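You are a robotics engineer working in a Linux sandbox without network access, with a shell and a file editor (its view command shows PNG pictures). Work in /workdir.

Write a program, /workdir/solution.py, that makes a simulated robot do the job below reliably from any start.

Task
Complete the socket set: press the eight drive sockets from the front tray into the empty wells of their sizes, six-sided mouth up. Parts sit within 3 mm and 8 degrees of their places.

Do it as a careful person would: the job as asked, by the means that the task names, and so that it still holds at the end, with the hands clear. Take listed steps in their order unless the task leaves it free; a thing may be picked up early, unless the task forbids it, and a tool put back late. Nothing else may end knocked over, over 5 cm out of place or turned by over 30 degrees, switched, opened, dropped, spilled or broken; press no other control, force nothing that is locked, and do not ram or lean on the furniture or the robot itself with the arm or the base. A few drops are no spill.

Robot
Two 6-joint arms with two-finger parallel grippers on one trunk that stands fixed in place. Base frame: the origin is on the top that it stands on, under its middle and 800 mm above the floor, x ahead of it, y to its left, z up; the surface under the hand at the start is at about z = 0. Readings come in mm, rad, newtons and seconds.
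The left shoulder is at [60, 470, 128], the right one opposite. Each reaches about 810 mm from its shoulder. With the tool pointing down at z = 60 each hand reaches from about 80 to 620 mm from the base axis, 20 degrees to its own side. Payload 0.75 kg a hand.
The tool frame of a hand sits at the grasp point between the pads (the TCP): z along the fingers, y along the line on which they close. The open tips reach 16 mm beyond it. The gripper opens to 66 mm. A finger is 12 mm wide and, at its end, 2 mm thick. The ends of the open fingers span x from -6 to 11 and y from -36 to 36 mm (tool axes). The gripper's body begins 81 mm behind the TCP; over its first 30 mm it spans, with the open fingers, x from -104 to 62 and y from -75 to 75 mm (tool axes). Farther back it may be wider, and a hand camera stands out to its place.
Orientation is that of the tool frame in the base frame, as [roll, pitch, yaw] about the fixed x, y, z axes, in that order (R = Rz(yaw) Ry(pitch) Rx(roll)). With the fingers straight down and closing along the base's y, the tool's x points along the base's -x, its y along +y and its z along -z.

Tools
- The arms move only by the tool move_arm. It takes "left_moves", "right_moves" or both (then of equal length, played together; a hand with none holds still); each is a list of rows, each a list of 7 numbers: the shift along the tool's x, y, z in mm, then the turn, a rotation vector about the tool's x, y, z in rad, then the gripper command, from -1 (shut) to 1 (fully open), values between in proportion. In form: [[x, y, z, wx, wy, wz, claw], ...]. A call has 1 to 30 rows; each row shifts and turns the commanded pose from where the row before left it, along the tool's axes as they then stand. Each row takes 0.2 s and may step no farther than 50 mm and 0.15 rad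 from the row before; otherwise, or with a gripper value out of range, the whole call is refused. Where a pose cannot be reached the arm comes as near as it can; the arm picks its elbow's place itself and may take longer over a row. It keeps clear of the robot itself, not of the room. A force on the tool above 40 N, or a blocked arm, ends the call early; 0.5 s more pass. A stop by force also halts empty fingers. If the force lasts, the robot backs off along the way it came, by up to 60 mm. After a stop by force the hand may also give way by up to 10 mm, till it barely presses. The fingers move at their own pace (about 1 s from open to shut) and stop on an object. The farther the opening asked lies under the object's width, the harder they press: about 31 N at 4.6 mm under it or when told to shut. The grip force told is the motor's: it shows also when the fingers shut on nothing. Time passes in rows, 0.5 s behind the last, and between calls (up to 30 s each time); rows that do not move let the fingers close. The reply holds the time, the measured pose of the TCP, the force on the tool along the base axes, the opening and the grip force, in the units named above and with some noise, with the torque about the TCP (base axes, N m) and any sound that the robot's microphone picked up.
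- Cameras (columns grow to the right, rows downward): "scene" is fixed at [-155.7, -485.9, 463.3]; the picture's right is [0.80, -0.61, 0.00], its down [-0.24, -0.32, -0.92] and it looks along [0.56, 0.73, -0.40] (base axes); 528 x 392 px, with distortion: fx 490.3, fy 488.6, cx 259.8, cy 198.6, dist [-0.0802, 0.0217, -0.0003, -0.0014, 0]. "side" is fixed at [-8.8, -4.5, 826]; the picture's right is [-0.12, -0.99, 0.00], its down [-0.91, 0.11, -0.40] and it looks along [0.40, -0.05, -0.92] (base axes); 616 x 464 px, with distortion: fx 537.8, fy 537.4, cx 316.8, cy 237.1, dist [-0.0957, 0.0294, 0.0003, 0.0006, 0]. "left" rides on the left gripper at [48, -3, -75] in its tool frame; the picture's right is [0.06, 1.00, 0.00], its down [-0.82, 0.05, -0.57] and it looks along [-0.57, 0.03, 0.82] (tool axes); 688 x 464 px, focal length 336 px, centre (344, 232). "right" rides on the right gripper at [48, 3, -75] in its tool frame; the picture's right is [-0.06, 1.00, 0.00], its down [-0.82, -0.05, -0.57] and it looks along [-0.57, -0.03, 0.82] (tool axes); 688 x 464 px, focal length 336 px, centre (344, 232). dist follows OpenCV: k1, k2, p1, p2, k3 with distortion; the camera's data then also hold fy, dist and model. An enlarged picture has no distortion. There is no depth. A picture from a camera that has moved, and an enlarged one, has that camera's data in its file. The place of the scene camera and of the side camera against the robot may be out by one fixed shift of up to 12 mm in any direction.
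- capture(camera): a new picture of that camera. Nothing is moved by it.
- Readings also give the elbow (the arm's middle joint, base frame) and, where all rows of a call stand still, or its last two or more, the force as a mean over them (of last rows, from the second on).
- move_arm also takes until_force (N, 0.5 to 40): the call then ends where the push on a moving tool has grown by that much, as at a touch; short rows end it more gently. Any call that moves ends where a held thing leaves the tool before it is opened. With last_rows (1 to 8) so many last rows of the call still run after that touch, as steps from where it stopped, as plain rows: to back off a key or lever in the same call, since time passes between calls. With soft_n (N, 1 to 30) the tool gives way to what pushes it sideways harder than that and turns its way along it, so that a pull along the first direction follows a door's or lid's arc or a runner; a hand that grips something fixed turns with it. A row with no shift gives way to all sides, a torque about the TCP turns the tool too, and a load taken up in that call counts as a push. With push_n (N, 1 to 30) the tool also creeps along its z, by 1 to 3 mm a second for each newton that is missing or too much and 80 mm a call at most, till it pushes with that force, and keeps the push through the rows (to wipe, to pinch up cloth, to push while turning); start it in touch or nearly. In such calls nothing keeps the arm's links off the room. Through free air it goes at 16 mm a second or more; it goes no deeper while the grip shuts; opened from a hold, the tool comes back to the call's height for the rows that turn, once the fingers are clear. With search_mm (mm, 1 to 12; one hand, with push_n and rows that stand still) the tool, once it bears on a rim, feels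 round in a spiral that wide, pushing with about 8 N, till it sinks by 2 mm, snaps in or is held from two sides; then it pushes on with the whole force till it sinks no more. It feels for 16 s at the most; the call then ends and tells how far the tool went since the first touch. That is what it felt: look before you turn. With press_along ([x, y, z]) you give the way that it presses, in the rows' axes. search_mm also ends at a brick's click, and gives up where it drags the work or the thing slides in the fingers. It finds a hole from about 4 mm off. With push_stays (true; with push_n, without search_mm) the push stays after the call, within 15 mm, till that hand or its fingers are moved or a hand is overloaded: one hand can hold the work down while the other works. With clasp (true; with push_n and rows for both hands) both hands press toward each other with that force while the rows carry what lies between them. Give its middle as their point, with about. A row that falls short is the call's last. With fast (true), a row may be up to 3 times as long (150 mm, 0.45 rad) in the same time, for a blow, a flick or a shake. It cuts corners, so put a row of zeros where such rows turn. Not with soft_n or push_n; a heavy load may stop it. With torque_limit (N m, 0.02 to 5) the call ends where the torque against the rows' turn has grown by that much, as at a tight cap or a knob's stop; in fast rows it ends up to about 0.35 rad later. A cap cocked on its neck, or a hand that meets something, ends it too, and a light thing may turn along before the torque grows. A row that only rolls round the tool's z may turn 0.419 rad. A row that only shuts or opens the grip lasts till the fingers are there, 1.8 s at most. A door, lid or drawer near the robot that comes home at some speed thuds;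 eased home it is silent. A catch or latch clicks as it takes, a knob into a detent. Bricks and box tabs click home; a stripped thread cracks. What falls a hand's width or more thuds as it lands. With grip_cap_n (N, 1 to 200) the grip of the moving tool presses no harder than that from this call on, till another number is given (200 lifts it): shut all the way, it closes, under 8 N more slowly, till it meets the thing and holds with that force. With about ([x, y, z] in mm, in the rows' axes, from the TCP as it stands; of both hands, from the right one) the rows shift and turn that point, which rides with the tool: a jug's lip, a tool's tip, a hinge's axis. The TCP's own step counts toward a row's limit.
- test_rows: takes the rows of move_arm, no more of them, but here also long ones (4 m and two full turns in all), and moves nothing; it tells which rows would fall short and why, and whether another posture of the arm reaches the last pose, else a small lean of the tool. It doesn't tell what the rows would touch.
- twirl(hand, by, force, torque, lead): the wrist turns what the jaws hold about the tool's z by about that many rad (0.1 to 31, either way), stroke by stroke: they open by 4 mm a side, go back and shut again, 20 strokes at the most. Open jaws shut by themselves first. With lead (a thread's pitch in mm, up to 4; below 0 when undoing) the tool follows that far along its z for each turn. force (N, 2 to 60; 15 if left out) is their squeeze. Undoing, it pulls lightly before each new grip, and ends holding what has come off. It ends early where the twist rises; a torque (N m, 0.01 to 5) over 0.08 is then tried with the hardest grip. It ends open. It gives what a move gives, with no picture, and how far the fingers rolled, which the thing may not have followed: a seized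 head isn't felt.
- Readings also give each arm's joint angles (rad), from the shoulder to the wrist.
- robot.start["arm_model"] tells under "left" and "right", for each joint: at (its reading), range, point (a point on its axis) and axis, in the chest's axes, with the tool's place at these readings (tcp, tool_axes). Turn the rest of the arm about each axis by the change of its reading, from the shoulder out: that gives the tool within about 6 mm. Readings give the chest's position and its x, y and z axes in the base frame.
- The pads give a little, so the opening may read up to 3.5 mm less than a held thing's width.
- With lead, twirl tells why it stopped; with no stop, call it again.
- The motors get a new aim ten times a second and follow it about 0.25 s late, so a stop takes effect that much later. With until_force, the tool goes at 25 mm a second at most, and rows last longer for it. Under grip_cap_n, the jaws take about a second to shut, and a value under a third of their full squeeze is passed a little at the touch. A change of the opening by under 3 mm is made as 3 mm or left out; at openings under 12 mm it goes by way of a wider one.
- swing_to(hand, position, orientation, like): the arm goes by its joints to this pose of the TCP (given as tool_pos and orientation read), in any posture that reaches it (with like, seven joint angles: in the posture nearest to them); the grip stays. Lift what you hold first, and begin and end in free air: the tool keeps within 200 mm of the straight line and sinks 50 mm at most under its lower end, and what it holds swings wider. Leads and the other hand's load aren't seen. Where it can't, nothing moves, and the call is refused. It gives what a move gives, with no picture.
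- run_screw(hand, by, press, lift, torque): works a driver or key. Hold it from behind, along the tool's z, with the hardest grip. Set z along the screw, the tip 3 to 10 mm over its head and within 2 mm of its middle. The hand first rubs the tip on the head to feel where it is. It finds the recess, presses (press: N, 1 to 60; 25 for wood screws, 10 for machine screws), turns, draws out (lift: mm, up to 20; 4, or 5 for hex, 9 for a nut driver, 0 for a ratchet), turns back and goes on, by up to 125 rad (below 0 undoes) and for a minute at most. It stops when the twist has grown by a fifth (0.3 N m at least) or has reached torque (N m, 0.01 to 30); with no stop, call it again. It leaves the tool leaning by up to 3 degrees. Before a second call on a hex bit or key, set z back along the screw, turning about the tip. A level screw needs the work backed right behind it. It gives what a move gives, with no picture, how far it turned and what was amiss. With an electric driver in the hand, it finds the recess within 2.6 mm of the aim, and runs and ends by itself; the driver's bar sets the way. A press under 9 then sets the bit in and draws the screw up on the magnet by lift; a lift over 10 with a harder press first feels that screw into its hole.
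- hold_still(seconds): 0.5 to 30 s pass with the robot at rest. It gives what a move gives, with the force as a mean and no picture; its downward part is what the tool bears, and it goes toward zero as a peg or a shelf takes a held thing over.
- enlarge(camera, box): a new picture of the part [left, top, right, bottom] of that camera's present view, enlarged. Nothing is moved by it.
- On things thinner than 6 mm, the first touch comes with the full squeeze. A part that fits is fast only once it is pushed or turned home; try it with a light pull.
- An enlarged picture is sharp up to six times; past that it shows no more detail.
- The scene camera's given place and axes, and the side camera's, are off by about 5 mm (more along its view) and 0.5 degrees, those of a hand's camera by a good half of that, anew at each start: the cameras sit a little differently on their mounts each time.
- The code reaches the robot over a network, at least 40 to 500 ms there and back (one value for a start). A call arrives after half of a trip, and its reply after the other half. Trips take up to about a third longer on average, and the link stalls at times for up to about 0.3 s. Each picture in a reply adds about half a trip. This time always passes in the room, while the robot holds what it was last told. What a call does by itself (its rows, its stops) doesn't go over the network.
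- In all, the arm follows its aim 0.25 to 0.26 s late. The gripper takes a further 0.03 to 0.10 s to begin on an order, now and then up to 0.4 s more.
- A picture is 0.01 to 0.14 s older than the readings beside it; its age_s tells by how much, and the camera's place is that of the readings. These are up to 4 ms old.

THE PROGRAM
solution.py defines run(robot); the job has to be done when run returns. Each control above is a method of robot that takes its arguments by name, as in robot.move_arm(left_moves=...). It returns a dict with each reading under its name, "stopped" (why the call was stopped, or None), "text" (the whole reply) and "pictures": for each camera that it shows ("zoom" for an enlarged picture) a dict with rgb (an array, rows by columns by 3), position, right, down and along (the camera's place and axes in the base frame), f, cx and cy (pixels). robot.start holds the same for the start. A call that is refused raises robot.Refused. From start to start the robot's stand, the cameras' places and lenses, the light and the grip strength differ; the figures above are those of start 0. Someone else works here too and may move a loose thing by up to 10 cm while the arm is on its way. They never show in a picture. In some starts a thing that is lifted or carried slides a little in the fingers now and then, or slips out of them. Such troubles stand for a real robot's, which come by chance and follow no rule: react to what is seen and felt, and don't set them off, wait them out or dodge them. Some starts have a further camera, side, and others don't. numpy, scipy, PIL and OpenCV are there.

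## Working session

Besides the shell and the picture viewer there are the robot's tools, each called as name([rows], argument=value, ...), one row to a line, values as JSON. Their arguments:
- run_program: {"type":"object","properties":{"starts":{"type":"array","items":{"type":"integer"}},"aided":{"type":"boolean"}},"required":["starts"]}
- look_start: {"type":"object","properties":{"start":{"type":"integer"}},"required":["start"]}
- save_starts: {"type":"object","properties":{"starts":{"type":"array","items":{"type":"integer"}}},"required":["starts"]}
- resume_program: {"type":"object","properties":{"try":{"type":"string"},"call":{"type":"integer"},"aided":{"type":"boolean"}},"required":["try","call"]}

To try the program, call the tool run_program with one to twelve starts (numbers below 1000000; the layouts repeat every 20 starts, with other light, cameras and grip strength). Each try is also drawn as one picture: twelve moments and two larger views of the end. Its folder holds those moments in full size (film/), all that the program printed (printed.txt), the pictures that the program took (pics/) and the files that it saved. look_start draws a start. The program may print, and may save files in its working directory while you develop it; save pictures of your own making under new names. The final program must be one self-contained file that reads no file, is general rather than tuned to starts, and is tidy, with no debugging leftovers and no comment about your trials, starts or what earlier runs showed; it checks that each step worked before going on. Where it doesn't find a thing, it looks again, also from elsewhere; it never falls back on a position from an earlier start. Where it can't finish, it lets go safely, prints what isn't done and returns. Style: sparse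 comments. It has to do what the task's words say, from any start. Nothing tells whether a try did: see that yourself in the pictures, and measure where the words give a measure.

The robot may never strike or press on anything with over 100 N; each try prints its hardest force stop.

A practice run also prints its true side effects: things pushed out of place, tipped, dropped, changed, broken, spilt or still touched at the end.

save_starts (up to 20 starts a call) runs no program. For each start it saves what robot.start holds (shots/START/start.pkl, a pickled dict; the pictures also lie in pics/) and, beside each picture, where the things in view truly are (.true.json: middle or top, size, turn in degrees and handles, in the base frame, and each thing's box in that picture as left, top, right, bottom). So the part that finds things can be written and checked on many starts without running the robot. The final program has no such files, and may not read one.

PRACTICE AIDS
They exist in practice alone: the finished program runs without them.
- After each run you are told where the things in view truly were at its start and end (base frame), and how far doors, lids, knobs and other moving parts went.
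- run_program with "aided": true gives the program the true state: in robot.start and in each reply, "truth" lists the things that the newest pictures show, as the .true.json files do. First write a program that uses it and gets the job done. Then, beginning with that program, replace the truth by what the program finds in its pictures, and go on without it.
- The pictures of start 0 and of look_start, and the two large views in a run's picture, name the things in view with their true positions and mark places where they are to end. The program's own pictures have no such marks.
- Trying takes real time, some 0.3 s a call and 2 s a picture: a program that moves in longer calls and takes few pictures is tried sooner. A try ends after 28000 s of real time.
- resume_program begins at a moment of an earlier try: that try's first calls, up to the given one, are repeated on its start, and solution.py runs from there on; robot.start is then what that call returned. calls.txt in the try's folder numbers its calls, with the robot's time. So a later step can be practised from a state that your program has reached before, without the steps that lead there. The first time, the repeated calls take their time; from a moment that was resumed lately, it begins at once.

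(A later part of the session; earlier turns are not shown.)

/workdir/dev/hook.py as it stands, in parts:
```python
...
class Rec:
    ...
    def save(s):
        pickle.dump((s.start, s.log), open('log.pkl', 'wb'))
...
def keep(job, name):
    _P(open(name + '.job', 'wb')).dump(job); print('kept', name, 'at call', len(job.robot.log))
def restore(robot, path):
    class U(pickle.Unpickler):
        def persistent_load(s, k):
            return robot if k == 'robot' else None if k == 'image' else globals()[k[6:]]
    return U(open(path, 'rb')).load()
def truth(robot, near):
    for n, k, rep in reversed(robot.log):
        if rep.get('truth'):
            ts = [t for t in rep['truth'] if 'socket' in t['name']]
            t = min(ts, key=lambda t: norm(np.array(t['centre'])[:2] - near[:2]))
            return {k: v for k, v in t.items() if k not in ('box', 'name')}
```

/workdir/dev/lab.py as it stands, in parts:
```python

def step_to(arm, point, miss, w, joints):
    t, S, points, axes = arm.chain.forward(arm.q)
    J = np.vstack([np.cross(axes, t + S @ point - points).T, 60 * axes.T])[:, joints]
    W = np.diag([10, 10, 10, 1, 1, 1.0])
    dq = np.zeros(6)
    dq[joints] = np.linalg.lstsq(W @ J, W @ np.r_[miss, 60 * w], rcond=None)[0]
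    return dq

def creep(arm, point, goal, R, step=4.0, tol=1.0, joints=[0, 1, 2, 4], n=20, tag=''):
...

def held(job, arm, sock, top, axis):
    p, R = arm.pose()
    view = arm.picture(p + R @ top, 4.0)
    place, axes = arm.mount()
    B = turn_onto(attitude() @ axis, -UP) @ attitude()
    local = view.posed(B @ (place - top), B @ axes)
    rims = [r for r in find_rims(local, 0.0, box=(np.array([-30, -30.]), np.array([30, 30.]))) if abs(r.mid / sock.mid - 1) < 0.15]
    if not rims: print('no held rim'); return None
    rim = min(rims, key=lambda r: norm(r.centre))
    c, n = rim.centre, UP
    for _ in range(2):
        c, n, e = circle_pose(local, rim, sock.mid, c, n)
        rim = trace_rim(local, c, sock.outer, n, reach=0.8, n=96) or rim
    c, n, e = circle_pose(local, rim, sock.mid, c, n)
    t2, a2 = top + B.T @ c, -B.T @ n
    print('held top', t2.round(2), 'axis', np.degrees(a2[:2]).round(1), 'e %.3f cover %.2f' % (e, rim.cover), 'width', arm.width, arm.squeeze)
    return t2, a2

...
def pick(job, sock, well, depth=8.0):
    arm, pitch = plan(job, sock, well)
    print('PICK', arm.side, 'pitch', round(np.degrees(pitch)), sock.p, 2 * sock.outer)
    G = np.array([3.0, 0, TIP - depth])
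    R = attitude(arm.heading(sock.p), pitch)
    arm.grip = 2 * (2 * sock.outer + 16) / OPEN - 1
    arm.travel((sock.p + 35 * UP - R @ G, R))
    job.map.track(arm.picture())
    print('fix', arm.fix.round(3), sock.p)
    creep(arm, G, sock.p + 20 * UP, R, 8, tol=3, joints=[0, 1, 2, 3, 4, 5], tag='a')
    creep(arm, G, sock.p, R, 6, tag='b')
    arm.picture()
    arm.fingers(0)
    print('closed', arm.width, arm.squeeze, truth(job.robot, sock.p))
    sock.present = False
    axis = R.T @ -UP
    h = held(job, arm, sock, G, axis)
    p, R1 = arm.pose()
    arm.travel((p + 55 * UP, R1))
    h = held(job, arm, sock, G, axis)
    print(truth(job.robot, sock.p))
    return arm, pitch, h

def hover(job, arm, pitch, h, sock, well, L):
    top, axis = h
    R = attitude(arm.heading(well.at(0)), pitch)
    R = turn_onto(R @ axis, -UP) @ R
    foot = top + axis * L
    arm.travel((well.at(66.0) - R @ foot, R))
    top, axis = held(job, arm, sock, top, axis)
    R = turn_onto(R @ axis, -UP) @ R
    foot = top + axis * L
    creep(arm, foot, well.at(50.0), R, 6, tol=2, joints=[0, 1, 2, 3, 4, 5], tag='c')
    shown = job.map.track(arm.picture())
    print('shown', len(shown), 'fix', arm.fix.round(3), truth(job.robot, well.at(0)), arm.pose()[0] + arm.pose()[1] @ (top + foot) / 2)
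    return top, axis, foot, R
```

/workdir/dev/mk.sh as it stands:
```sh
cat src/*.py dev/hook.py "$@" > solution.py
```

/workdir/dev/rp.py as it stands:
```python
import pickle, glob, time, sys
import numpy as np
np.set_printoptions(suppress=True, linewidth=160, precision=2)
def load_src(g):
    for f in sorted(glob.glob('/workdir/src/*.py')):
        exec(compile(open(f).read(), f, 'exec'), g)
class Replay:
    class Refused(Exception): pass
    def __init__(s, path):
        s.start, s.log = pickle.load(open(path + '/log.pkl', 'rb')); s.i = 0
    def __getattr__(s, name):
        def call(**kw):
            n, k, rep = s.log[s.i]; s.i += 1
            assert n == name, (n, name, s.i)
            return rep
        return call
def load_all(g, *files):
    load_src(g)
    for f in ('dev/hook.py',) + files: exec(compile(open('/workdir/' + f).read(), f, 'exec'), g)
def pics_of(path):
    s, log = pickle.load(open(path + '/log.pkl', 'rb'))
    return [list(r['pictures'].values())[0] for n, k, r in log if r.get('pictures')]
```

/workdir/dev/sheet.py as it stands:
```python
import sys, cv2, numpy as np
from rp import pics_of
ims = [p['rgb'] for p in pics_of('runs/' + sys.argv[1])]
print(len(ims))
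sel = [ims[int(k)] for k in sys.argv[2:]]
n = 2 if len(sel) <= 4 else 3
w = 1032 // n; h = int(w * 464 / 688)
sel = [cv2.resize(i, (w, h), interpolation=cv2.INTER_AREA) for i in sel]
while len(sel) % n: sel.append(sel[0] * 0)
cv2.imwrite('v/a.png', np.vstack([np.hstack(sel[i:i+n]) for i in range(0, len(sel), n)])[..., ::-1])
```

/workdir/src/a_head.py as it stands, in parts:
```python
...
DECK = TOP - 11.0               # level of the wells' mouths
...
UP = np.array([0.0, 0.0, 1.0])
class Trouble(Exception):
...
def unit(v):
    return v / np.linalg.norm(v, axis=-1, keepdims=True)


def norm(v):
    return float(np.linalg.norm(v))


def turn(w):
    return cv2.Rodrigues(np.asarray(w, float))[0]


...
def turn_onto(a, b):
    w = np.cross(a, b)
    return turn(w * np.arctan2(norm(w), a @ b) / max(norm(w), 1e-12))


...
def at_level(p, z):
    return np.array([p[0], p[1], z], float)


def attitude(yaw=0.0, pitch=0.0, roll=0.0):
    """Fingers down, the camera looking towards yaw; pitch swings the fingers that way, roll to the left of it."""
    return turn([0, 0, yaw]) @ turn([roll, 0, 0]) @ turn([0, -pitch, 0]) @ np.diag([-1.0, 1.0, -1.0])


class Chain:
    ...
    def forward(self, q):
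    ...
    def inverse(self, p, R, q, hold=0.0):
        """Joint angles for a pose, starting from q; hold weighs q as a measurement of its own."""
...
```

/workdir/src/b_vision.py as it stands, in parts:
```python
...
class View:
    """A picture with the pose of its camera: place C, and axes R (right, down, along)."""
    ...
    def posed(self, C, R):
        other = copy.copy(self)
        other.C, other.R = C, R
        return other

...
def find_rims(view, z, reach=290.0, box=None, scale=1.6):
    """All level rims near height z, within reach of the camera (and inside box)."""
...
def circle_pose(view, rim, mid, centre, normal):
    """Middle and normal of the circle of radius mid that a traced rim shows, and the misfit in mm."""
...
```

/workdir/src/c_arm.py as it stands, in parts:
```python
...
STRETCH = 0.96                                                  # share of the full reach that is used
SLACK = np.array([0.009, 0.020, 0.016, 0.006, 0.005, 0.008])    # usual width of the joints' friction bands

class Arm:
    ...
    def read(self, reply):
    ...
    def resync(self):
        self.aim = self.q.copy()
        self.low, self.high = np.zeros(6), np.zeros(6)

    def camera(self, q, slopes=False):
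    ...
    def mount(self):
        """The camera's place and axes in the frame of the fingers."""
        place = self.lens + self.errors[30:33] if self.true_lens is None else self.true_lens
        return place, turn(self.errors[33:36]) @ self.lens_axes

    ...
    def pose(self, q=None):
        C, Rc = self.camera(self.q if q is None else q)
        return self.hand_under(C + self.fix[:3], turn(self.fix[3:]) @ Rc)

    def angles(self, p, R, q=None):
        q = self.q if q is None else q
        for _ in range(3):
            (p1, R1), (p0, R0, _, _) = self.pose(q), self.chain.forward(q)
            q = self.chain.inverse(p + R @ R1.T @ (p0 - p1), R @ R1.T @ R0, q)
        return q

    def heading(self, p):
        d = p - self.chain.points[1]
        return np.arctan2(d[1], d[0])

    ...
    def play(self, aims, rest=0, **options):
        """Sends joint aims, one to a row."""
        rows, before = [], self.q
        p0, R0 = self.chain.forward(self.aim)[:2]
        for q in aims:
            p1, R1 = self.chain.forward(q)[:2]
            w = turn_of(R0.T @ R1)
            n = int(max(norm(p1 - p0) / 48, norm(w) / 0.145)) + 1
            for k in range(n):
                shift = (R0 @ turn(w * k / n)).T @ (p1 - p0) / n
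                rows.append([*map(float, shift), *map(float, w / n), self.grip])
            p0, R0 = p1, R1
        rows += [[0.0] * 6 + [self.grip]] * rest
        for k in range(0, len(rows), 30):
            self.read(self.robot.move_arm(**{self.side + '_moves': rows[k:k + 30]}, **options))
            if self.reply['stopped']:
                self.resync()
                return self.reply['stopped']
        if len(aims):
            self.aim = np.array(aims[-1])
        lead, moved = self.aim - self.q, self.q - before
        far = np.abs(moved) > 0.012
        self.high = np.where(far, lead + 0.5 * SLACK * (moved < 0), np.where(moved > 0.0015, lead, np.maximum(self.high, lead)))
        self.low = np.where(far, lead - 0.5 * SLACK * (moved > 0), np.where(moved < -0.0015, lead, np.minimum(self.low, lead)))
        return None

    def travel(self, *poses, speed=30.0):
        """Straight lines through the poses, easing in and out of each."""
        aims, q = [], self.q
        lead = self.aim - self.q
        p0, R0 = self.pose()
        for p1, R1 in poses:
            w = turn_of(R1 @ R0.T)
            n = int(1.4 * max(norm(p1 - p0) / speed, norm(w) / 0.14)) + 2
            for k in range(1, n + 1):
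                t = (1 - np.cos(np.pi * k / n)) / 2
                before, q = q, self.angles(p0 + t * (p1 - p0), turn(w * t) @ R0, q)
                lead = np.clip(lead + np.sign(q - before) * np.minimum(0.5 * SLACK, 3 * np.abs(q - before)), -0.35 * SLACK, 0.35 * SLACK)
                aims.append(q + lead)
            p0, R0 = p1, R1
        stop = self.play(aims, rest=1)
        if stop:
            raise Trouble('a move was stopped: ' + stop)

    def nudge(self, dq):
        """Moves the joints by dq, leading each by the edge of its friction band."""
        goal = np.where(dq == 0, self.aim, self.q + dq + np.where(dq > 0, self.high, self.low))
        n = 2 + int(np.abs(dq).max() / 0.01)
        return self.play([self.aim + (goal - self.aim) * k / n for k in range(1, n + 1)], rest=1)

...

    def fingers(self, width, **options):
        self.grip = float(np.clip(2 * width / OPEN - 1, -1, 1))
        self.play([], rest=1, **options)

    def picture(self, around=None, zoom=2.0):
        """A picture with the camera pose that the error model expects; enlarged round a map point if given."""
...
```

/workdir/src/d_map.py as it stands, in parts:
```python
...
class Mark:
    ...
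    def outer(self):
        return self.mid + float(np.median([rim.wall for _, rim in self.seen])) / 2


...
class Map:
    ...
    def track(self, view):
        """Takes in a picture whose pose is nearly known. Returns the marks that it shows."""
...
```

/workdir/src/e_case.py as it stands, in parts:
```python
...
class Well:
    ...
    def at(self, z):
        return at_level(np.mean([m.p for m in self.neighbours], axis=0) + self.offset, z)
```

View /workdir/v/a.png

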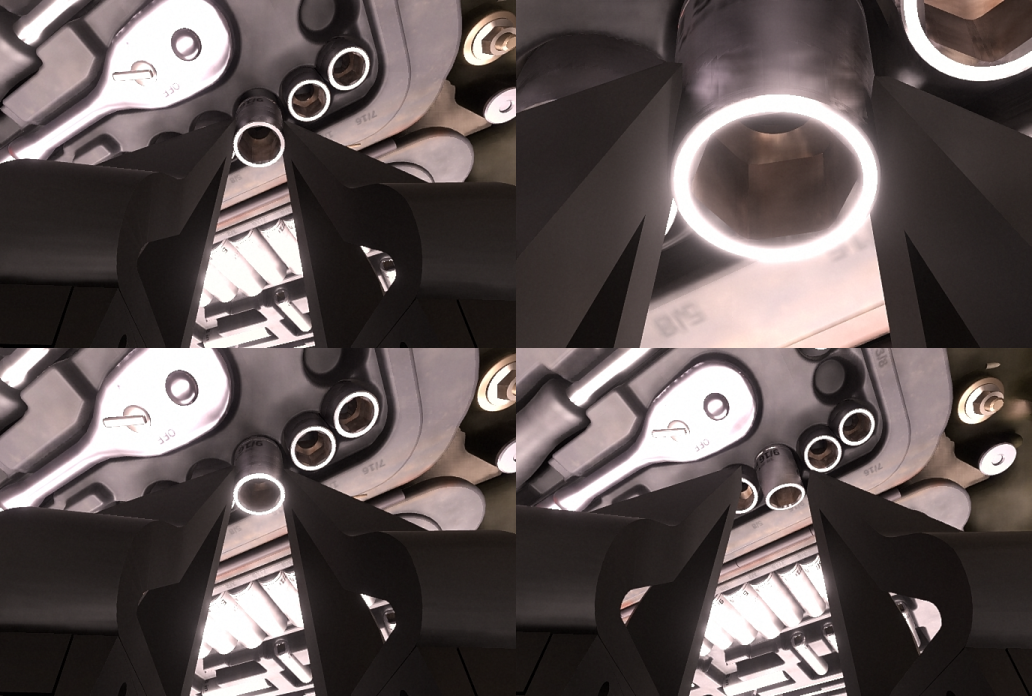

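```bash
cd /workdir && tail -18 runs/012_start0/calls.txt | head -8; cat > dev/u8.py <<'EOF'
from rp import *
load_all(globals())
job = restore(None, 'runs/012_start0/above.job'); arm = job.arms[0]
T = {}
for run in ('009_start0', '010_start0'):
    s, log = pickle.load(open('runs/%s/log.pkl' % run, 'rb'))
    for n, k, r in log:
        for t in r.get('truth', []):
            if 'socket' in t['name']: T[tuple(t['centre'][:2])] = t
P = np.array(list(T)); A, B = [], []
for m in job.map.marks:
    d = np.linalg.norm(P - m.p[:2], axis=1)
    if d.min() < 6 and len(m.seen) > 1:
        A.append(m.p[:2]); B.append(P[d.argmin()]); t = T[tuple(B[-1])]
        if m.p[0] > 440: print(m.p, B[-1], t['size'], t['foot_top_z'], round(2 * m.mid, 2))
A, B = np.array(A), np.array(B)
M = np.linalg.lstsq(np.c_[A, np.ones(len(A))], B, rcond=None)[0]
print(M.round(4).tolist(), (np.c_[A, np.ones(len(A))] @ M - B).std(0))
for w in job.wells: print(np.r_[w.at(0)[:2], 1] @ M, round(2 * w.radius, 1))
print(np.r_[513.25, 173.76, 1] @ M)
EOF
python dev/u8.py
```

```text
98 226.1 s move_arm
99 227.4 s move_arm
100 228.7 s move_arm
101 228.8 s capture
102 230.1 s move_arm
103 231.3 s move_arm
104 232.5 s move_arm
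105 233.8 s move_arm
[469.63 216.36  38.01] [468. 217.] [17.0, 17.0, 27.0] [11.0, 38.0] 11.53
[449.68 217.36  38.  ] [448. 218.] [17.0, 17.0, 27.0] [11.0, 38.0] 10.61
[512.09 149.47  38.  ] [510. 151.] [22.0, 22.0, 27.0] [11.0, 38.0] 19.61
[513.98 197.03  38.02] [512. 198.] [19.0, 19.0, 27.0] [11.0, 38.0] 15.99
[510.   215.44  37.99] [508. 216.] [18.0, 18.0, 27.0] [11.0, 38.0] 14.19
[511.08 124.01  38.01] [510. 125.] [24.0, 24.0, 30.0] [8.0, 38.0] 21.42
[510.11  -2.89  38.  ] [509.  -2.] [27.0, 27.0, 30.0] [8.0, 38.0] 23.27
[509.49  64.39  38.02] [508.  65.] [30.0, 30.0, 30.0] [8.0, 38.0] 26.85
[ 484.85 -219.48   37.99] [ 484. -218.] [17.0, 17.0, 27.0] [11.0, 38.0] 11.78
[ 462.76 -219.42   38.01] [ 462. -218.] [17.0, 17.0, 27.0] [11.0, 38.0] 10.57
[ 440.7  -219.39   38.04] [ 440. -218.] [17.0, 17.0, 27.0] [11.0, 38.0] 9.64
[ 512.81 -129.93   38.02] [ 512. -129.] [20.0, 20.0, 27.0] [11.0, 38.0] 17.51
[ 511.93 -173.42   38.03] [ 511. -172.] [18.0, 18.0, 27.0] [11.0, 38.0] 15.24
[ 511.93 -193.42   37.99] [ 511. -192.] [17.0, 17.0, 27.0] [11.0, 38.0] 14.15
[ 507.87 -213.45   38.  ] [ 507. -212.] [17.0, 17.0, 27.0] [11.0, 38.0] 12.86
[509.88 -30.13  38.  ] [509. -29.] [26.0, 26.0, 30.0] [8.0, 38.0] 22.23
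[ 511.95 -108.07   37.99] [ 511. -107.] [21.0, 21.0, 27.0] [11.0, 38.0] 18.72
[512.01 -84.73  37.99] [511. -84.] [22.0, 22.0, 27.0] [11.0, 38.0] 19.77
[[0.9979, 0.0019], [-0.0023, 0.9985], [-0.1803, 0.1194]] [0.18 0.21]
[278.01 220.27] 9.4
[487.5  217.11] 14.6
[511.09 174.56] 18.7
[508.34  96.83] 24.9
[507.25  30.04] 28.1
[ 324.69 -218.  ] 12.1
[ 512.55 -151.25] 16.6
[508.83 -56.83] 20.9
[511.58 174.58]
```

```bash
cd /workdir && cat >> dev/lab.py <<'EOF'

def show(job, arm, tag, pt):
    p, R = arm.pose()
    print(tag, (p + R @ pt).round(2), 'tilt', np.degrees(R[:2, 2]).round(1), 'F', arm.force, 'lead', (1e3 * (arm.aim - arm.q)).round(0), 'stop', arm.reply['stopped'])
def extra(arm):
    return [l for l in arm.reply['text'].split('\n') if not any(l.startswith(k) for k in ('left_', 'right_', 'chest', 'clock', 'left joints', 'right joints'))]
EOF
cat > dev/exp4.py <<'EOF'
def run(robot):
    robot = Rec(robot)
    try:
        job = restore(robot, '/workdir/runs/012_start0/above.job')
        sock = min(job.map.marks, key=lambda m: norm(m.p[:2] - [329, 150]))
        well = min(job.wells, key=lambda w: norm(w.at(0)[:2] - [511, 175]))
        arm, L = job.arms[0], 27.0
        top, axis = held(job, arm, sock, np.array([1.5, 0.4, 7.8]), np.array([0, 0, 1.]))
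        foot = top + L * axis
        R = turn_onto(arm.pose()[1] @ axis, -UP) @ arm.pose()[1]
        print('well', well.at(0))
        creep(arm, foot, well.at(27.0), R, 3, tag='e', n=2)
        show(job, arm, 'before', foot)
        arm.play([], rest=4, push_n=10, search_mm=3)
        show(job, arm, 'after', foot); print(extra(arm))
        held(job, arm, sock, top, axis)
        arm.picture()
        print(truth(robot, well.at(0)))
        arm.fingers(2 * sock.outer + 7)
        show(job, arm, 'open', foot)
        job.map.track(arm.picture())
        print(truth(robot, well.at(0)))
        keep(job, 'released')
    finally:
        robot.save()
EOF
sh dev/mk.sh dev/lab.py dev/exp4.py
```

```text
(no output)
```

resume_program(try="012_start0", call=101, aided=true)

```text
start 0: the program ran to its end; ended at 254 s after 7 calls; force stops 0; side effects: socket38in is still touched; socket38in is still touched; case is still touched; picture: runs/013_start0/film.png
truly, at the start (base frame, mm): three-eighths drive socket middle [311.0, 108.0, 23.0], turned -90.0 degrees; three-eighths drive socket middle [310.0, -64.0, 23.0], turned -90.0 degrees; three-eighths drive socket middle [310.0, 22.0, 23.0], turned 83.0 degrees; three-eighths drive socket middle [329.0, 151.0, 21.0], turned 83.0 degrees; three-eighths drive socket middle [310.0, -150.0, 21.0], turned 78.0 degrees; three-eighths drive socket middle [328.0, -21.0, 21.0], turned 87.0 degrees; quarter drive socket middle [329.0, 65.0, 20.0], turned 80.0 degrees; quarter drive socket middle [320.0, -116.0, 20.0], turned -9.0 degrees; small ratchet reversing lever middle [401.0, 144.0, 36.0], turned to -24.0 degrees (shut -24.0, open 24.0); small ratchet release button middle [402.0, 163.0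, 36.0], slid to -0.0 (shut 0.0, open 2.0); small ratchet middle [402.0, 102.0, 30.0], turned -90.0 degrees; quarter drive socket middle [342.0, -218.0, 26.0], turned 153.0 degrees; quarter drive socket middle [309.0, -218.0, 26.0], turned -12.0 degrees; quarter drive socket middle [294.0, -218.0, 26.0], turned 159.0 degrees; quarter drive socket middle [360.0, -218.0, 26.0], turned 87.0 degrees; quarter drive socket middle [324.0, 220.0, 26.0], turned 90.0 degrees
truly, at the end (base frame, mm): three-eighths drive socket middle [311.0, 108.0, 23.0], turned -90.0 degrees; three-eighths drive socket middle [310.0, -64.0, 23.0], turned -90.0 degrees; three-eighths drive socket middle [310.0, 22.0, 23.0], turned 83.0 degrees; three-eighths drive socket middle [512.0, 175.0, 25.0], turned 100.0 degrees; three-eighths drive socket middle [310.0, -150.0, 21.0], turned 78.0 degrees; three-eighths drive socket middle [328.0, -21.0, 21.0], turned 87.0 degrees; quarter drive socket middle [329.0, 65.0, 20.0], turned 80.0 degrees; quarter drive socket middle [320.0, -116.0, 20.0], turned -9.0 degrees; three-eighths drive socket middle [512.0, 200.0, 26.0], turned -93.0 degrees; three-eighths drive socket middle [511.0, 150.0, 25.0], turned -98.0 degrees; large ratchet release button middle [471.0, 166.0, 36.0], slid to -0.0 (shut 0.0, open 2.0); three-eighths drive socket middle [507.0, 217.0, 25.0], turned -119.0 degrees; large ratchet reversing lever middle [469.0, 142.0, 36.0], turned to -24.0 degrees (shut -24.0, open 24.0); three-eighths drive socket middle [510.0, 125.0, 23.0], turned -61.0 degrees; three-eighths drive socket middle [468.0, 217.0, 25.0], turned 129.0 degrees; quarter drive deep socket middle [596.0, 177.0, 32.0], turned -90.0 degrees
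truly, parts that move: small ratchet reversing lever turns from -24 (shut) to 24 (open) degrees: -24 at the start, -24 to -24 on the way, -24 at the end; small ratchet release button slides from 0 (shut) to 2 (open) mm: -0 at the start, -0 to -0 on the way, -0 at the end; large ratchet release button slides from 0 (shut) to 2 (open) mm: -0 at the start, -0 to -0 on the way, -0 at the end; large ratchet reversing lever turns from -24 (shut) to 24 (open) degrees: -24 at the start, -24 to -24 on the way, -24 at the end
held top [ 1.46  0.43 12.9 ] axis [-2.9 -0. ] e 0.013 cover 0.79 width 18.4 31.2
well [512.76 173.74   0.  ]
   e miss [-0.97  0.2   1.34] w [1.4 1.4 0. ] lead [ -4. -14. -10.  -6.   2.   2.] F [-0.5 -1.3 -1.9]
   e miss [ 0.05 -0.7   0.15] w [ 0.4 -0.1 -0. ] lead [  4.   6. -18.  -6.   8.   2.] F [-8.2  5.  -1.2]
before [512.71 174.44  26.85] tilt [-2.5  1.2] F [-8.2  5.  -1.2] lead [  4.   6. -18.  -6.   8.   2.] stop None
after [515.08 172.43   9.03] tilt [-2.2  0.8] F [-7.6  5.4  8.2] lead [  4. -11. -46.  -9.  61.  12.] stop None
['the left tool went since the first touch: [0.7, -0.2, -1.7]']
held top [ 2.45  0.41 11.36] axis [-2.9  0.8] e 0.014 cover 0.91 width 18.4 30.9
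{'centre': [512.0, 174.0, 25.0], 'size': [21.0, 21.0, 27.0], 'yaw': 100.0, 'tilt': 0, 'foot_top_z': [11.0, 38.0]}
open [516.32 174.08  11.21] tilt [-2.   0.7] F [ 4.5 -4.   6.6] lead [  8.  -6. -47.  -8.  61.  13.] stop None
{'centre': [512.0, 175.0, 25.0], 'size': [21.0, 21.0, 27.0], 'yaw': 100.0, 'tilt': 0, 'foot_top_z': [11.0, 38.0]}
kept released at call 7
```

```bash
cd /workdir && cat > dev/u9.py <<'EOF'
from rp import *
load_all(globals())
job = restore(None, 'runs/010_start0/wells.job'); arm = job.arms[0]
place, axes = arm.mount(); top = np.array([1.5, 0.4, 8.])
B = attitude()
for run in ('012_start0', '013_start0'):
    s, log = pickle.load(open('runs/%s/log.pkl' % run, 'rb'))
    clock = 0
    for i, (n, k, r) in enumerate(log):
        clock = r.get('clock', clock)
        if r.get('pictures'):
            local = View(list(r['pictures'].values())[0]).posed(B @ (place - top), B @ axes)
            rims = [x for x in find_rims(local, 0.0, box=(np.array([-30, -30.]), np.array([30, 30.]))) if abs(x.mid / 8.85 - 1) < 0.15]
            t = [t for t in r['truth'] if t['size'][0] == 21 and t['centre'][1] > 100]
            if rims:
                c, n_, e = circle_pose(local, rims[0], 8.85, rims[0].centre, UP)
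                print(run, i + 1, clock, (top + B.T @ c).round(1), t and (t[0]['centre'], t[0]['foot_top_z'], t[0]['tilt']))
EOF
python dev/u9.py; tail -22 runs/013_start0/calls.txt | head -18; python dev/sheet.py 013_start0 0 1 2 3
```

```text
87 210.0 s enlarge
88 213.6 s move_arm
89 213.7 s enlarge
90 215.8 s move_arm
91 217.4 s move_arm
92 217.6 s capture
93 219.7 s move_arm
94 221.0 s move_arm
95 222.2 s move_arm
96 223.7 s move_arm
97 224.9 s move_arm
98 226.1 s move_arm
99 227.4 s move_arm
100 228.7 s move_arm
101 228.8 s capture
102 229.1 s enlarge
103 232.2 s move_arm
104 250.6 s move_arm
4Traceback (most recent call last):
  File "/workdir/dev/u9.py", line 14, in <module>
    t = [t for t in r['truth'] if t['size'][0] == 21 and t['centre'][1] > 100]
                                  ~^^^^^^^^
KeyError: 'size'
```

View /workdir/v/a.png

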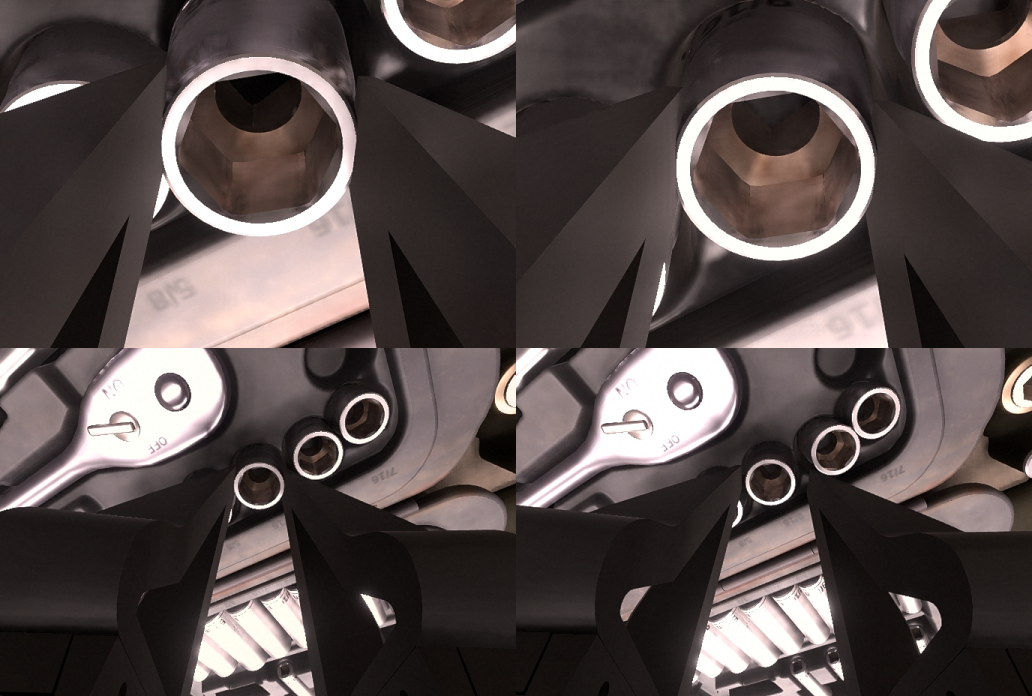

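```bash
cd /workdir && sed -i "s/if t\['size'\]\[0\] == 21/if t.get('size', [0])[0] == 21/" dev/u9.py && python dev/u9.py
```

```text
012_start0 10 206.2 [2.  1.1 7.7] ([329.0, 151.0, 21.0], [8.0, 35.0], 0)
012_start0 12 207.7 [1.6 0.5 7.6] ([329.0, 151.0, 21.0], [8.0, 35.0], 0)
012_start0 14 209.9 [1.6 0.5 7.6] ([327.0, 152.0, 72.0], [58.0, 86.0], 1)
012_start0 16 213.6 [1.7 0.5 7.6] ([509.0, 175.0, 77.0], [64.0, 91.0], 1)
012_start0 19 217.4 [1.6 0.5 7.8] ([511.0, 174.0, 64.0], [50.0, 78.0], 1)
012_start0 28 228.7 [1.6 0.5 7.7] ([511.0, 175.0, 45.0], [31.0, 59.0], 1)
012_start0 37 239.0 [0.4 0.5 8.3] ([511.0, 174.0, 39.0], [24.0, 55.0], 10)
012_start0 38 239.0 [1.  0.5 7.3] ([511.0, 174.0, 39.0], [24.0, 55.0], 10)
013_start0 1 0 [ 1.6  0.5 12.6] ([512.0, 174.0, 41.0], [27.0, 54.0], 1)
013_start0 4 250.6 [ 2.6  0.5 11.2] ([512.0, 174.0, 25.0], [11.0, 38.0], 0)
013_start0 5 250.6 [ 2.7  0.4 10.9] ([512.0, 174.0, 25.0], [11.0, 38.0], 0)
013_start0 7 253.3 [ 3.3 -1.4 12.7] ([512.0, 175.0, 25.0], [11.0, 38.0], 0)
```

```bash
cd /workdir && cat > dev/u10.py <<'EOF'
from rp import *
load_all(globals())
def track(run, jobfile, side=0):
    job = restore(None, jobfile); arm = job.arms[side]
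    s, log = pickle.load(open('runs/%s/log.pkl' % run, 'rb'))
    p, R = arm.chain.forward(arm.aim)[:2]; out = [(arm.aim.copy(), arm.q.copy())]
    for n, k, r in log:
        if n == 'move_arm' and arm.side + '_moves' in k:
            for row in k[arm.side + '_moves']:
                p = p + R @ row[:3]; R = R @ turn(row[3:6])
            arm.read(r); out.append((arm.chain.inverse(p, R, arm.q), arm.q.copy()))
    return np.array(out) * 1e3
if __name__ == '__main__':
    o = track('011_start0', 'runs/010_start0/wells.job')
    for j in (0, 1, 2, 4):
        print('j', j + 1, ' '.join('[%+.1f>%+.1f|%+.1f]' % (o[i, 0, j] - o[i - 1, 1, j], o[i, 1, j] - o[i - 1, 1, j], o[i, 0, j] - o[i, 1, j]) for i in range(2, len(o) - 2)))
EOF
python dev/u10.py
```

```text
j 1 [+9.1>+7.2|+1.8] [-2.8>+0.1|-2.8] [-6.6>+0.0|-6.6] [-9.3>-3.3|-6.1] [+2.4>+0.1|+2.3] [+3.0>+0.4|+2.6] [-6.4>+0.5|-6.9] [-7.4>-3.3|-4.1] [+4.7>-0.0|+4.8] [+6.9>+0.0|+6.9] [+9.3>+5.4|+3.9] [-7.0>-0.6|-6.4] [-8.1>-5.0|-3.1] [+6.5>+0.0|+6.4] [+9.2>+1.0|+8.2] [+8.7>+4.7|+4.1] [-6.3>-5.7|-0.5] [+5.5>-0.4|+5.9] [+8.7>+4.5|+4.3] [-1.1>+0.3|-1.4] [-3.7>-1.4|-2.3] [-3.4>-2.8|-0.6] [+5.3>-0.1|+5.5]
j 2 [+29.1>+18.5|+10.5] [+17.1>+9.3|+7.9] [-2.0>+0.0|-2.0] [+13.7>+2.5|+11.2] [+24.8>+17.8|+7.0] [+14.2>+8.6|+5.5] [-4.3>-0.4|-3.9] [-4.7>+0.4|-5.1] [-6.4>+0.0|-6.4] [-7.6>-0.3|-7.3] [-8.2>-0.6|-7.6] [-7.6>-0.2|-7.4] [-7.4>+0.0|-7.4] [-7.4>-0.9|-6.5] [+6.3>+0.4|+6.0] [+6.4>-0.1|+6.5] [+7.1>+0.5|+6.5] [+6.5>+0.3|+6.2] [+6.2>+0.0|+6.2] [+6.2>+0.4|+5.8] [-8.2>+0.2|-8.4] [-9.2>-0.7|-8.5] [-8.5>-0.1|-8.4]
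j 3 [-7.4>-2.5|-4.9] [+8.6>+3.7|+5.0] [+14.7>+5.1|+9.6] [+22.8>+21.5|+1.3] [+2.3>+0.1|+2.2] [+12.5>+4.6|+7.8] [+13.5>+7.6|+5.9] [-8.8>-0.6|-8.1] [-9.6>-1.0|-8.6] [-9.1>-0.4|-8.7] [-8.7>-2.0|-6.7] [+7.9>+7.3|+0.6] [-12.2>-3.7|-8.4] [-10.2>-1.3|-8.9] [-8.9>+0.0|-8.9] [-8.9>-0.5|-8.4] [-8.4>-0.8|-7.6] [+1.6>-0.6|+2.2] [+3.8>+0.8|+2.9] [+3.7>+1.0|+2.6] [+2.6>+0.2|+2.4] [-9.4>+0.0|-9.5] [-10.0>-0.4|-9.6]
j 5 [-15.2>-16.0|+0.8] [-20.2>-21.9|+1.7] [+1.7>-0.0|+1.7] [-14.4>-21.3|+7.0] [-7.2>-1.5|-5.8] [-39.3>-40.0|+0.7] [+9.4>+4.4|+5.1] [+5.1>+3.8|+1.3] [+1.3>+0.4|+0.8] [-1.6>-0.6|-0.9] [-0.9>-6.2|+5.2] [+9.7>+1.1|+8.6] [+12.0>+13.0|-0.9] [-12.9>-13.5|+0.6] [+7.0>+0.7|+6.3] [+9.5>+4.8|+4.7] [+4.7>+2.1|+2.6] [-3.1>-3.2|+0.1] [+0.1>-3.3|+3.3] [+6.1>+1.0|+5.1] [+5.1>+1.5|+3.6] [+3.6>+2.5|+1.1] [-1.2>-5.5|+4.3]
```

```bash
cd /workdir && cat > dev/exp5.py <<'EOF'
def run(robot):
    robot = Rec(robot)
    try:
        job = restore(robot, '/workdir/runs/010_start0/wells.job')
        arm = job.arms[0]
        p = np.array([512.0, 174, 75]); arm.travel((p, attitude(arm.heading(p))))
        rng = np.random.default_rng(0)
        for j, c in ((0, 0.0), (3, 0.0)):
          for rows in (1, 3):
            out = []
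            for a in (9, -9, 10, -10, 12, -12, 15, -15, 9, 9, -9, -9, 12, 12, -12, -12, 7, -7, 8, -8):
                q0 = arm.q.copy(); aim = arm.aim.copy(); aim[j] = q0[j] + a * 1e-3
                arm.play([arm.aim + (aim - arm.aim) * (k + 1) / rows for k in range(rows)], rest=1)
                out.append('%+d>%+.1f' % (a, 1e3 * (arm.aim - arm.q)[j]))
            print('j', j + 1, 'rows', rows, ' '.join(out))
        q0 = arm.q.copy()
        for k in range(4):
            arm.play([], rest=5); print((1e3 * (arm.q - q0)).round(1))
    finally:
        robot.save()
EOF
sh dev/mk.sh dev/lab.py dev/exp5.py
```

```text
(no output)
```

resume_program(try="010_start0", call=73, aided=true)

```text
start 0: the program ran to its end; ended at 302 s after 85 calls; force stops 0; side effects: none; picture: runs/014_start0/film.png
truly, at the start (base frame, mm): three-eighths drive socket middle [311.0, 108.0, 23.0], turned -90.0 degrees; three-eighths drive socket middle [310.0, -64.0, 23.0], turned -90.0 degrees; three-eighths drive socket middle [310.0, 22.0, 23.0], turned 83.0 degrees; three-eighths drive socket middle [329.0, 151.0, 21.0], turned 83.0 degrees; three-eighths drive socket middle [310.0, -150.0, 21.0], turned 78.0 degrees; three-eighths drive socket middle [328.0, -21.0, 21.0], turned 87.0 degrees; quarter drive socket middle [329.0, 65.0, 20.0], turned 80.0 degrees; quarter drive socket middle [320.0, -116.0, 20.0], turned -9.0 degrees; small ratchet reversing lever middle [401.0, 144.0, 36.0], turned to -24.0 degrees (shut -24.0, open 24.0); small ratchet release button middle [402.0, 163.0, 36.0], slid to -0.0 (shut 0.0, open 2.0); small ratchet middle [402.0, 102.0, 30.0], turned -90.0 degrees; quarter drive socket middle [342.0, -218.0,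 26.0], turned 153.0 degrees; quarter drive socket middle [309.0, -218.0, 26.0], turned -12.0 degrees; quarter drive socket middle [294.0, -218.0, 26.0], turned 159.0 degrees; quarter drive socket middle [360.0, -218.0, 26.0], turned 87.0 degrees; quarter drive socket middle [324.0, 220.0, 26.0], turned 90.0 degrees
truly, at the end (base frame, mm): three-eighths drive socket middle [311.0, 108.0, 23.0], turned -90.0 degrees; three-eighths drive socket middle [310.0, -64.0, 23.0], turned -90.0 degrees; three-eighths drive socket middle [310.0, 22.0, 23.0], turned 83.0 degrees; three-eighths drive socket middle [329.0, 151.0, 21.0], turned 83.0 degrees; three-eighths drive socket middle [310.0, -150.0, 21.0], turned 78.0 degrees; three-eighths drive socket middle [328.0, -21.0, 21.0], turned 87.0 degrees; quarter drive socket middle [329.0, 65.0, 20.0], turned 80.0 degrees; quarter drive socket middle [320.0, -116.0, 20.0], turned -9.0 degrees; large ratchet release button middle [471.0, 166.0, 36.0], slid to -0.0 (shut 0.0, open 2.0); three-eighths drive socket middle [510.0, 151.0, 25.0], turned -99.0 degrees; large ratchet reversing lever middle [469.0, 142.0, 36.0], turned to -24.0 degrees (shut -24.0, open 24.0); three-eighths drive socket middle [512.0, 198.0, 25.0], turned -111.0 degrees; three-eighths drive socket middle [510.0, 125.0, 23.0], turned -61.0 degrees; three-eighths drive socket middle [508.0, 216.0, 25.0], turned -116.0 degrees; three-eighths drive socket middle [468.0, 217.0, 25.0], turned 129.0 degrees; large ratchet middle [470.0, 81.0, 28.0], turned -90.0 degrees
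truly, parts that move: small ratchet reversing lever turns from -24 (shut) to 24 (open) degrees: -24 at the start, -24 to -24 on the way, -24 at the end; small ratchet release button slides from 0 (shut) to 2 (open) mm: -0 at the start, -0 to -0 on the way, -0 at the end; large ratchet release button slides from 0 (shut) to 2 (open) mm: -0 at the start, -0 to -0 on the way, -0 at the end; large ratchet reversing lever turns from -24 (shut) to 24 (open) degrees: -24 at the start, -24 to -24 on the way, -24 at the end
j 1 rows 1 +9>+6.2 -9>-4.0 +10>+4.7 -10>-4.6 +12>+4.5 -12>-2.5 +15>+5.4 -15>-0.9 +9>+6.1 +9>+5.9 -9>-3.8 -9>-0.5 +12>+7.2 +12>+6.7 -12>+1.2 -12>+2.6 +7>+7.1 -7>+0.7 +8>+5.5 -8>-2.0
j 1 rows 3 +9>+6.3 -9>-0.4 +10>+7.7 -10>-2.5 +12>+8.0 -12>-0.7 +15>+4.2 -15>-2.1 +9>+6.2 +9>+8.0 -9>-1.2 -9>-4.9 +12>+4.3 +12>+6.6 -12>-2.0 -12>-3.1 +7>+7.0 -7>-0.9 +8>+6.1 -8>-2.8
j 4 rows 1 +9>-4.7 -9>-9.0 +10>-10.7 -10>-10.2 +12>-7.0 -12>-11.9 +15>-9.5 -15>-11.5 +9>-3.4 +9>-9.8 -9>-11.5 -9>-9.0 +12>-5.7 +12>-6.5 -12>-7.9 -12>-12.0 +7>-2.5 -7>-7.0 +8>-8.8 -8>-8.0
j 4 rows 3 +9>-6.8 -9>-9.2 +10>-7.4 -10>-10.0 +12>-3.6 -12>-7.8 +15>-5.2 -15>-11.3 +9>-6.5 +9>-1.7 -9>-9.0 -9>-9.0 +12>-3.5 +12>-2.1 -12>-7.1 -12>-12.1 +7>-1.7 -7>-7.0 +8>-0.5 -8>-8.0
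[-0.1  0.1  0.1 -0.1 -0.  -0.1]
[-0.1  0.2  0.1 -0.1 -0.1 -0.1]
[-0.2  0.3  0.3 -0.1 -0.1 -0.2]
[-0.2  0.4  0.3 -0.1 -0.2 -0.2]
```

```bash
cd /workdir && python - <<'EOF'
s = open('src/c_arm.py').read()
a, b = s.index('        lead, moved = self.aim - self.q'), s.index('    def travel(')
s = s[:a] + '''        lead, moved = self.aim - self.q, self.q - before
        far, way = np.abs(moved) > 0.03, (moved > 0).astype(int)
        for j in np.nonzero(np.abs(moved) > np.where(STICKY, 0.002, 0.0008))[0]:
            change = (lead[j] - self.leads[way[j], j]) * (0.5 if STICKY[j] and not far[j] else 1.0)
            self.leads[way[j], j] += change
            if far[j]:
                self.leads[1 - way[j], j] = lead[j] - np.sign(moved[j]) * SLACK[j]
            elif STICKY[j]:
                self.leads[1 - way[j], j] += 0.5 * change
        return None

''' + s[b:]
a, b = s.index('    def nudge('), s.index('    def fingers(')
s = s[:a] + '''    def place_of(self, point):
        p, R = self.pose()
        return p + R @ point

    def arm_angles(self, point, goal, q, joints=(0, 1, 2)):
        """The angles q, with only some joints changed so that a point of the hand comes nearest to goal."""
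        q, joints = q.copy(), list(joints)
        for _ in range(3):
            p, R = self.pose(q)
            t, S, points, axes = self.chain.forward(q)
            J = np.cross(axes, t + S @ point - points).T[:, joints]
            q[joints] += np.linalg.lstsq(J, goal - p - R @ point, rcond=None)[0]
        return q

    def nudge(self, dq, free=True):
        """Moves the joints by dq, leading each by what its friction takes. Sticky joints need a run-up."""
        before, way = self.q, (dq > 0).astype(int)
        goal = np.where(dq == 0, self.aim, self.q + dq + self.leads[way, np.arange(6)])
        run_up = np.where(STICKY & (dq != 0) & (np.abs(dq) < 0.005), -0.013 * np.sign(dq), 0)
        start = self.aim + np.where(run_up, goal + run_up - self.aim, 0)
        n = 2 + int(np.abs(dq).max() / 0.012)
        aims = [start] * 2 * run_up.any() + [start + (goal - start) * k / n for k in range(1, n + 1)]
        stop = self.play(aims, rest=1)
        if stop:
            raise Trouble('a move was stopped: ' + stop)
        for j in np.nonzero((dq != 0) & (np.abs(self.q - before) < np.minimum(0.0008, 0.4 * np.abs(dq))) & (run_up == 0))[0]:
            if free:
                self.leads[way[j], j] = (self.aim - self.q)[j] + 0.0015 * np.sign(dq[j])

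    def line_up(self, point, goal, R, above, tol=0.4):
        """Sets wrist and waist for the pose that has point at goal, and waits above it. Returns the side error."""
        final = self.angles(goal - R @ point, R)
        for k in range(8):
            dq = np.where(np.abs(final - self.q) > np.array([9, 9, 9, 0.007, 0.007, 0.04]) * (1 + k / 5), final - self.q, 0)
            if not dq.any():
                break
            self.nudge(self.arm_angles(point, goal + above * UP, self.q + dq) - self.q)
        lever = norm((goal - self.chain.points[0])[:2])
        for k in range(15):
            dq = np.zeros(6)
            side = (self.arm_angles(point, goal, self.q) - self.q)[0] * lever
            if abs(side) < tol * (1 + k / 8):
                break
            dq[0] = side / lever
            self.nudge(self.arm_angles(point, goal + above * UP, self.q + dq, (1, 2)) - self.q)
        return side

    def slide(self, point, goal, step=4.0, tol=0.4, touch=False):
        """Leads a point of the hand along the vertical through goal, by shoulder and elbow alone.

        With touch it ends where the way down is barred. Tells whether the point arrived."""
        out = at_level(unit((goal - self.chain.points[0])[:2]), 0)
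        going, barred = False, 0
        for _ in range(40):
            p = self.place_of(point)
            miss = goal - p
            if abs(miss @ out) < tol and abs(miss[2]) < 0.7:
                return True
            drop = np.clip(miss[2], -step, step) * (1.0 if abs(miss @ out) < 2 * tol else 0.3)
            dq = self.arm_angles(point, at_level(goal, p[2] + drop), self.q, (1, 2)) - self.q
            dq[np.abs(dq) < 0.0004] = 0
            leads = self.leads.copy()
            self.nudge(dq, free=not (touch and going))
            got = self.place_of(point)[2] - p[2]
            TRACE('      z %.1f out %.2f drop %.1f got %.1f' % (p[2] + got, (goal - self.place_of(point)) @ out, drop, got), self.force, (1e3 * (self.aim - self.q)).round())
            if touch and going and drop < -0.8 and got > 0.5 * drop:
                barred += 1
                self.leads = leads
                if barred > 1 or got > -0.3:
                    return False
            going |= got < 0.5 * drop < 0
        return False

''' + s[b:]
s = s.replace("        self.low, self.high = np.zeros(6), np.zeros(6)\n", "        self.leads = np.outer([-0.5, 0.5], SLACK)\n")
s = s.replace("SLACK = np.array([0.009, 0.020, 0.016, 0.006, 0.005, 0.008])    # usual width of the joints' friction bands",
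 "SLACK = np.array([0.008, 0.016, 0.012, 0.004, 0.003, 0.006])    # usual width of the joints' friction bands\nSTICKY = np.array([True, False, False, True, True, True])       # joints that break away with a jump")
open('src/c_arm.py', 'w').write(s)
s = open('dev/hook.py').read()
s += '''
VERBOSE = [True]
def TRACE(*a):
    if VERBOSE[0]: print(*a)
'''
open('dev/hook.py', 'w').write(s)
s = open('dev/lab.py').read()
a, b = s.index('def step_to'), s.index('def held')
s = s[:a] + s[b:]
a, b = s.index("    creep(arm, G, sock.p + 20"), s.index("    arm.fingers(0)")
s = s[:a] + '''    n = len(job.robot.log)
    print('side', arm.line_up(G, sock.p, R, 22, tol=1.0), len(job.robot.log) - n)
    arm.slide(G, sock.p, 8, tol=0.7)
''' + s[b:]
s = s.replace("    creep(arm, foot, well.at(50.0), R, 6, tol=2, joints=[0, 1, 2, 3, 4, 5], tag='c')\n", "    n = len(job.robot.log); print('side', arm.line_up(foot, well.at(DECK), R, 19, tol=2), len(job.robot.log) - n)\n")
open('dev/lab.py', 'w').write(s)
EOF
cat > dev/exp6.py <<'EOF'
def run(robot):
    robot = Rec(robot)
    try:
        job = restore(robot, '/workdir/runs/010_start0/wells.job')
        for a in job.arms: a.leads = np.outer([-0.5, 0.5], SLACK)
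        sock = min(job.map.marks, key=lambda m: norm(m.p[:2] - [329, 150]))
        well = min(job.wells, key=lambda w: norm(w.at(0)[:2] - [511, 175]))
        L = 27.0
        arm, pitch, h = pick(job, sock, well)
        top, axis, foot, R = hover(job, arm, pitch, h, sock, well, L)
        for k, off in enumerate([(0, 0), (1, 0), (0, 1), (-1, 0), (0, -1), (2, 0), (0, 2), (1, 1), (1, -1), (-1, 1), (-1, -1), (-2, 0), (0, -2)]):
            off = np.array([*off, 0.0]); n = len(robot.log)
            top, axis = held(job, arm, sock, top, axis)
            R = turn_onto(R @ axis, -UP) @ R; foot = top + axis * L
            side = arm.line_up(foot, well.at(DECK) + off, R, 16, tol=0.35); n1 = len(robot.log)
            arm.slide(foot, well.at(30) + off, 4, touch=True); n2 = len(robot.log)
            ok = arm.slide(foot, well.at(22) + off, 1.5, touch=True)
            print('PECK', off[:2], ok, 'at', (arm.place_of(foot) - well.at(0)).round(2), 'tilt', np.degrees((arm.pose()[1] @ axis)[:2]).round(1), 'calls', n1 - n, n2 - n1, len(robot.log) - n2, arm.force)
            VERBOSE[0] = False
            arm.slide(foot, at_level(arm.place_of(foot), 43), 8, tol=1.5)
            VERBOSE[0] = k < 1
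    finally:
        robot.save()
EOF
sh dev/mk.sh dev/lab.py dev/exp6.py
```

```text
(no output)
```

resume_program(try="010_start0", call=73, aided=true)

```text
start 0: the program crashed; ended at 195 s after 2 calls; force stops 0; side effects: none; picture: runs/015_start0/film.png
truly, at the start (base frame, mm): three-eighths drive socket middle [311.0, 108.0, 23.0], turned -90.0 degrees; three-eighths drive socket middle [310.0, -64.0, 23.0], turned -90.0 degrees; three-eighths drive socket middle [310.0, 22.0, 23.0], turned 83.0 degrees; three-eighths drive socket middle [329.0, 151.0, 21.0], turned 83.0 degrees; three-eighths drive socket middle [310.0, -150.0, 21.0], turned 78.0 degrees; three-eighths drive socket middle [328.0, -21.0, 21.0], turned 87.0 degrees; quarter drive socket middle [329.0, 65.0, 20.0], turned 80.0 degrees; quarter drive socket middle [320.0, -116.0, 20.0], turned -9.0 degrees; small ratchet reversing lever middle [401.0, 144.0, 36.0], turned to -24.0 degrees (shut -24.0, open 24.0); small ratchet release button middle [402.0, 163.0, 36.0], slid to -0.0 (shut 0.0, open 2.0); small ratchet middle [402.0, 102.0, 30.0], turned -90.0 degrees; quarter drive socket middle [342.0, -218.0, 26.0], turned 153.0 degrees; quarter drive socket middle [309.0, -218.0, 26.0], turned -12.0 degrees; quarter drive socket middle [294.0, -218.0, 26.0], turned 159.0 degrees; quarter drive socket middle [360.0, -218.0, 26.0], turned 87.0 degrees; quarter drive socket middle [324.0, 220.0, 26.0], turned 90.0 degrees
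truly, at the end (base frame, mm): three-eighths drive socket middle [311.0, 108.0, 23.0], turned -90.0 degrees; three-eighths drive socket middle [310.0, -64.0, 23.0], turned -90.0 degrees; three-eighths drive socket middle [310.0, 22.0, 23.0], turned 83.0 degrees; three-eighths drive socket middle [329.0, 151.0, 21.0], turned 83.0 degrees; three-eighths drive socket middle [310.0, -150.0, 21.0], turned 78.0 degrees; three-eighths drive socket middle [328.0, -21.0, 21.0], turned 87.0 degrees; quarter drive socket middle [329.0, 65.0, 20.0], turned 80.0 degrees; quarter drive socket middle [320.0, -116.0, 20.0], turned -9.0 degrees; small ratchet reversing lever middle [401.0, 144.0, 36.0], turned to -24.0 degrees (shut -24.0, open 24.0); small ratchet release button middle [402.0, 163.0, 36.0], slid to -0.0 (shut 0.0, open 2.0); quarter drive socket middle [324.0, 220.0, 26.0], turned 90.0 degrees; quarter drive socket middle [341.0, 220.0, 26.0], turned 88.0 degrees; quarter drive socket middle [307.0, 220.0, 26.0], turned -105.0 degrees; quarter drive socket middle [360.0, 220.0, 26.0], turned 89.0 degrees; quarter drive socket middle [292.0, 220.0, 26.0], turned 36.0 degrees; small ratchet middle [402.0, 102.0, 30.0], turned -90.0 degrees
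truly, parts that move: small ratchet reversing lever turns from -24 (shut) to 24 (open) degrees: -24 at the start, -24 to -24 on the way, -24 at the end; small ratchet release button slides from 0 (shut) to 2 (open) mm: -0 at the start, -0 to -0 on the way, -0 at the end
PICK left pitch 0 [330.28 150.41  34.69] 19.732388689544262
fix [ 0.08  0.03 -0.02 -0.    0.    0.  ] [330.3  150.47  34.65]
Traceback (most recent call last):
  File "solution.py", line 1026, in run
    arm, pitch, h = pick(job, sock, well)
                    ~~~~^^^^^^^^^^^^^^^^^
  File "solution.py", line 986, in pick
    print('side', arm.line_up(G, sock.p, R, 22, tol=1.0), len(job.robot.log) - n)
                  ~~~~~~~~~~~^^^^^^^^^^^^^^^^^^^^^^^^^^^
  File "solution.py", line 487, in line_up
    self.nudge(self.arm_angles(point, goal + above * UP, self.q + dq) - self.q)
    ~~~~~~~~~~^^^^^^^^^^^^^^^^^^^^^^^^^^^^^^^^^^^^^^^^^^^^^^^^^^^^^^^^^^^^^^^^^
  File "solution.py", line 472, in nudge
    aims = [start] * 2 * run_up.any() + [start + (goal - start) * k / n for k in range(1, n + 1)]
           ~~~~~~~~~~~~^~~~~~~~~~~~~~
TypeError: can't multiply sequence by non-int of type 'numpy.bool'
```

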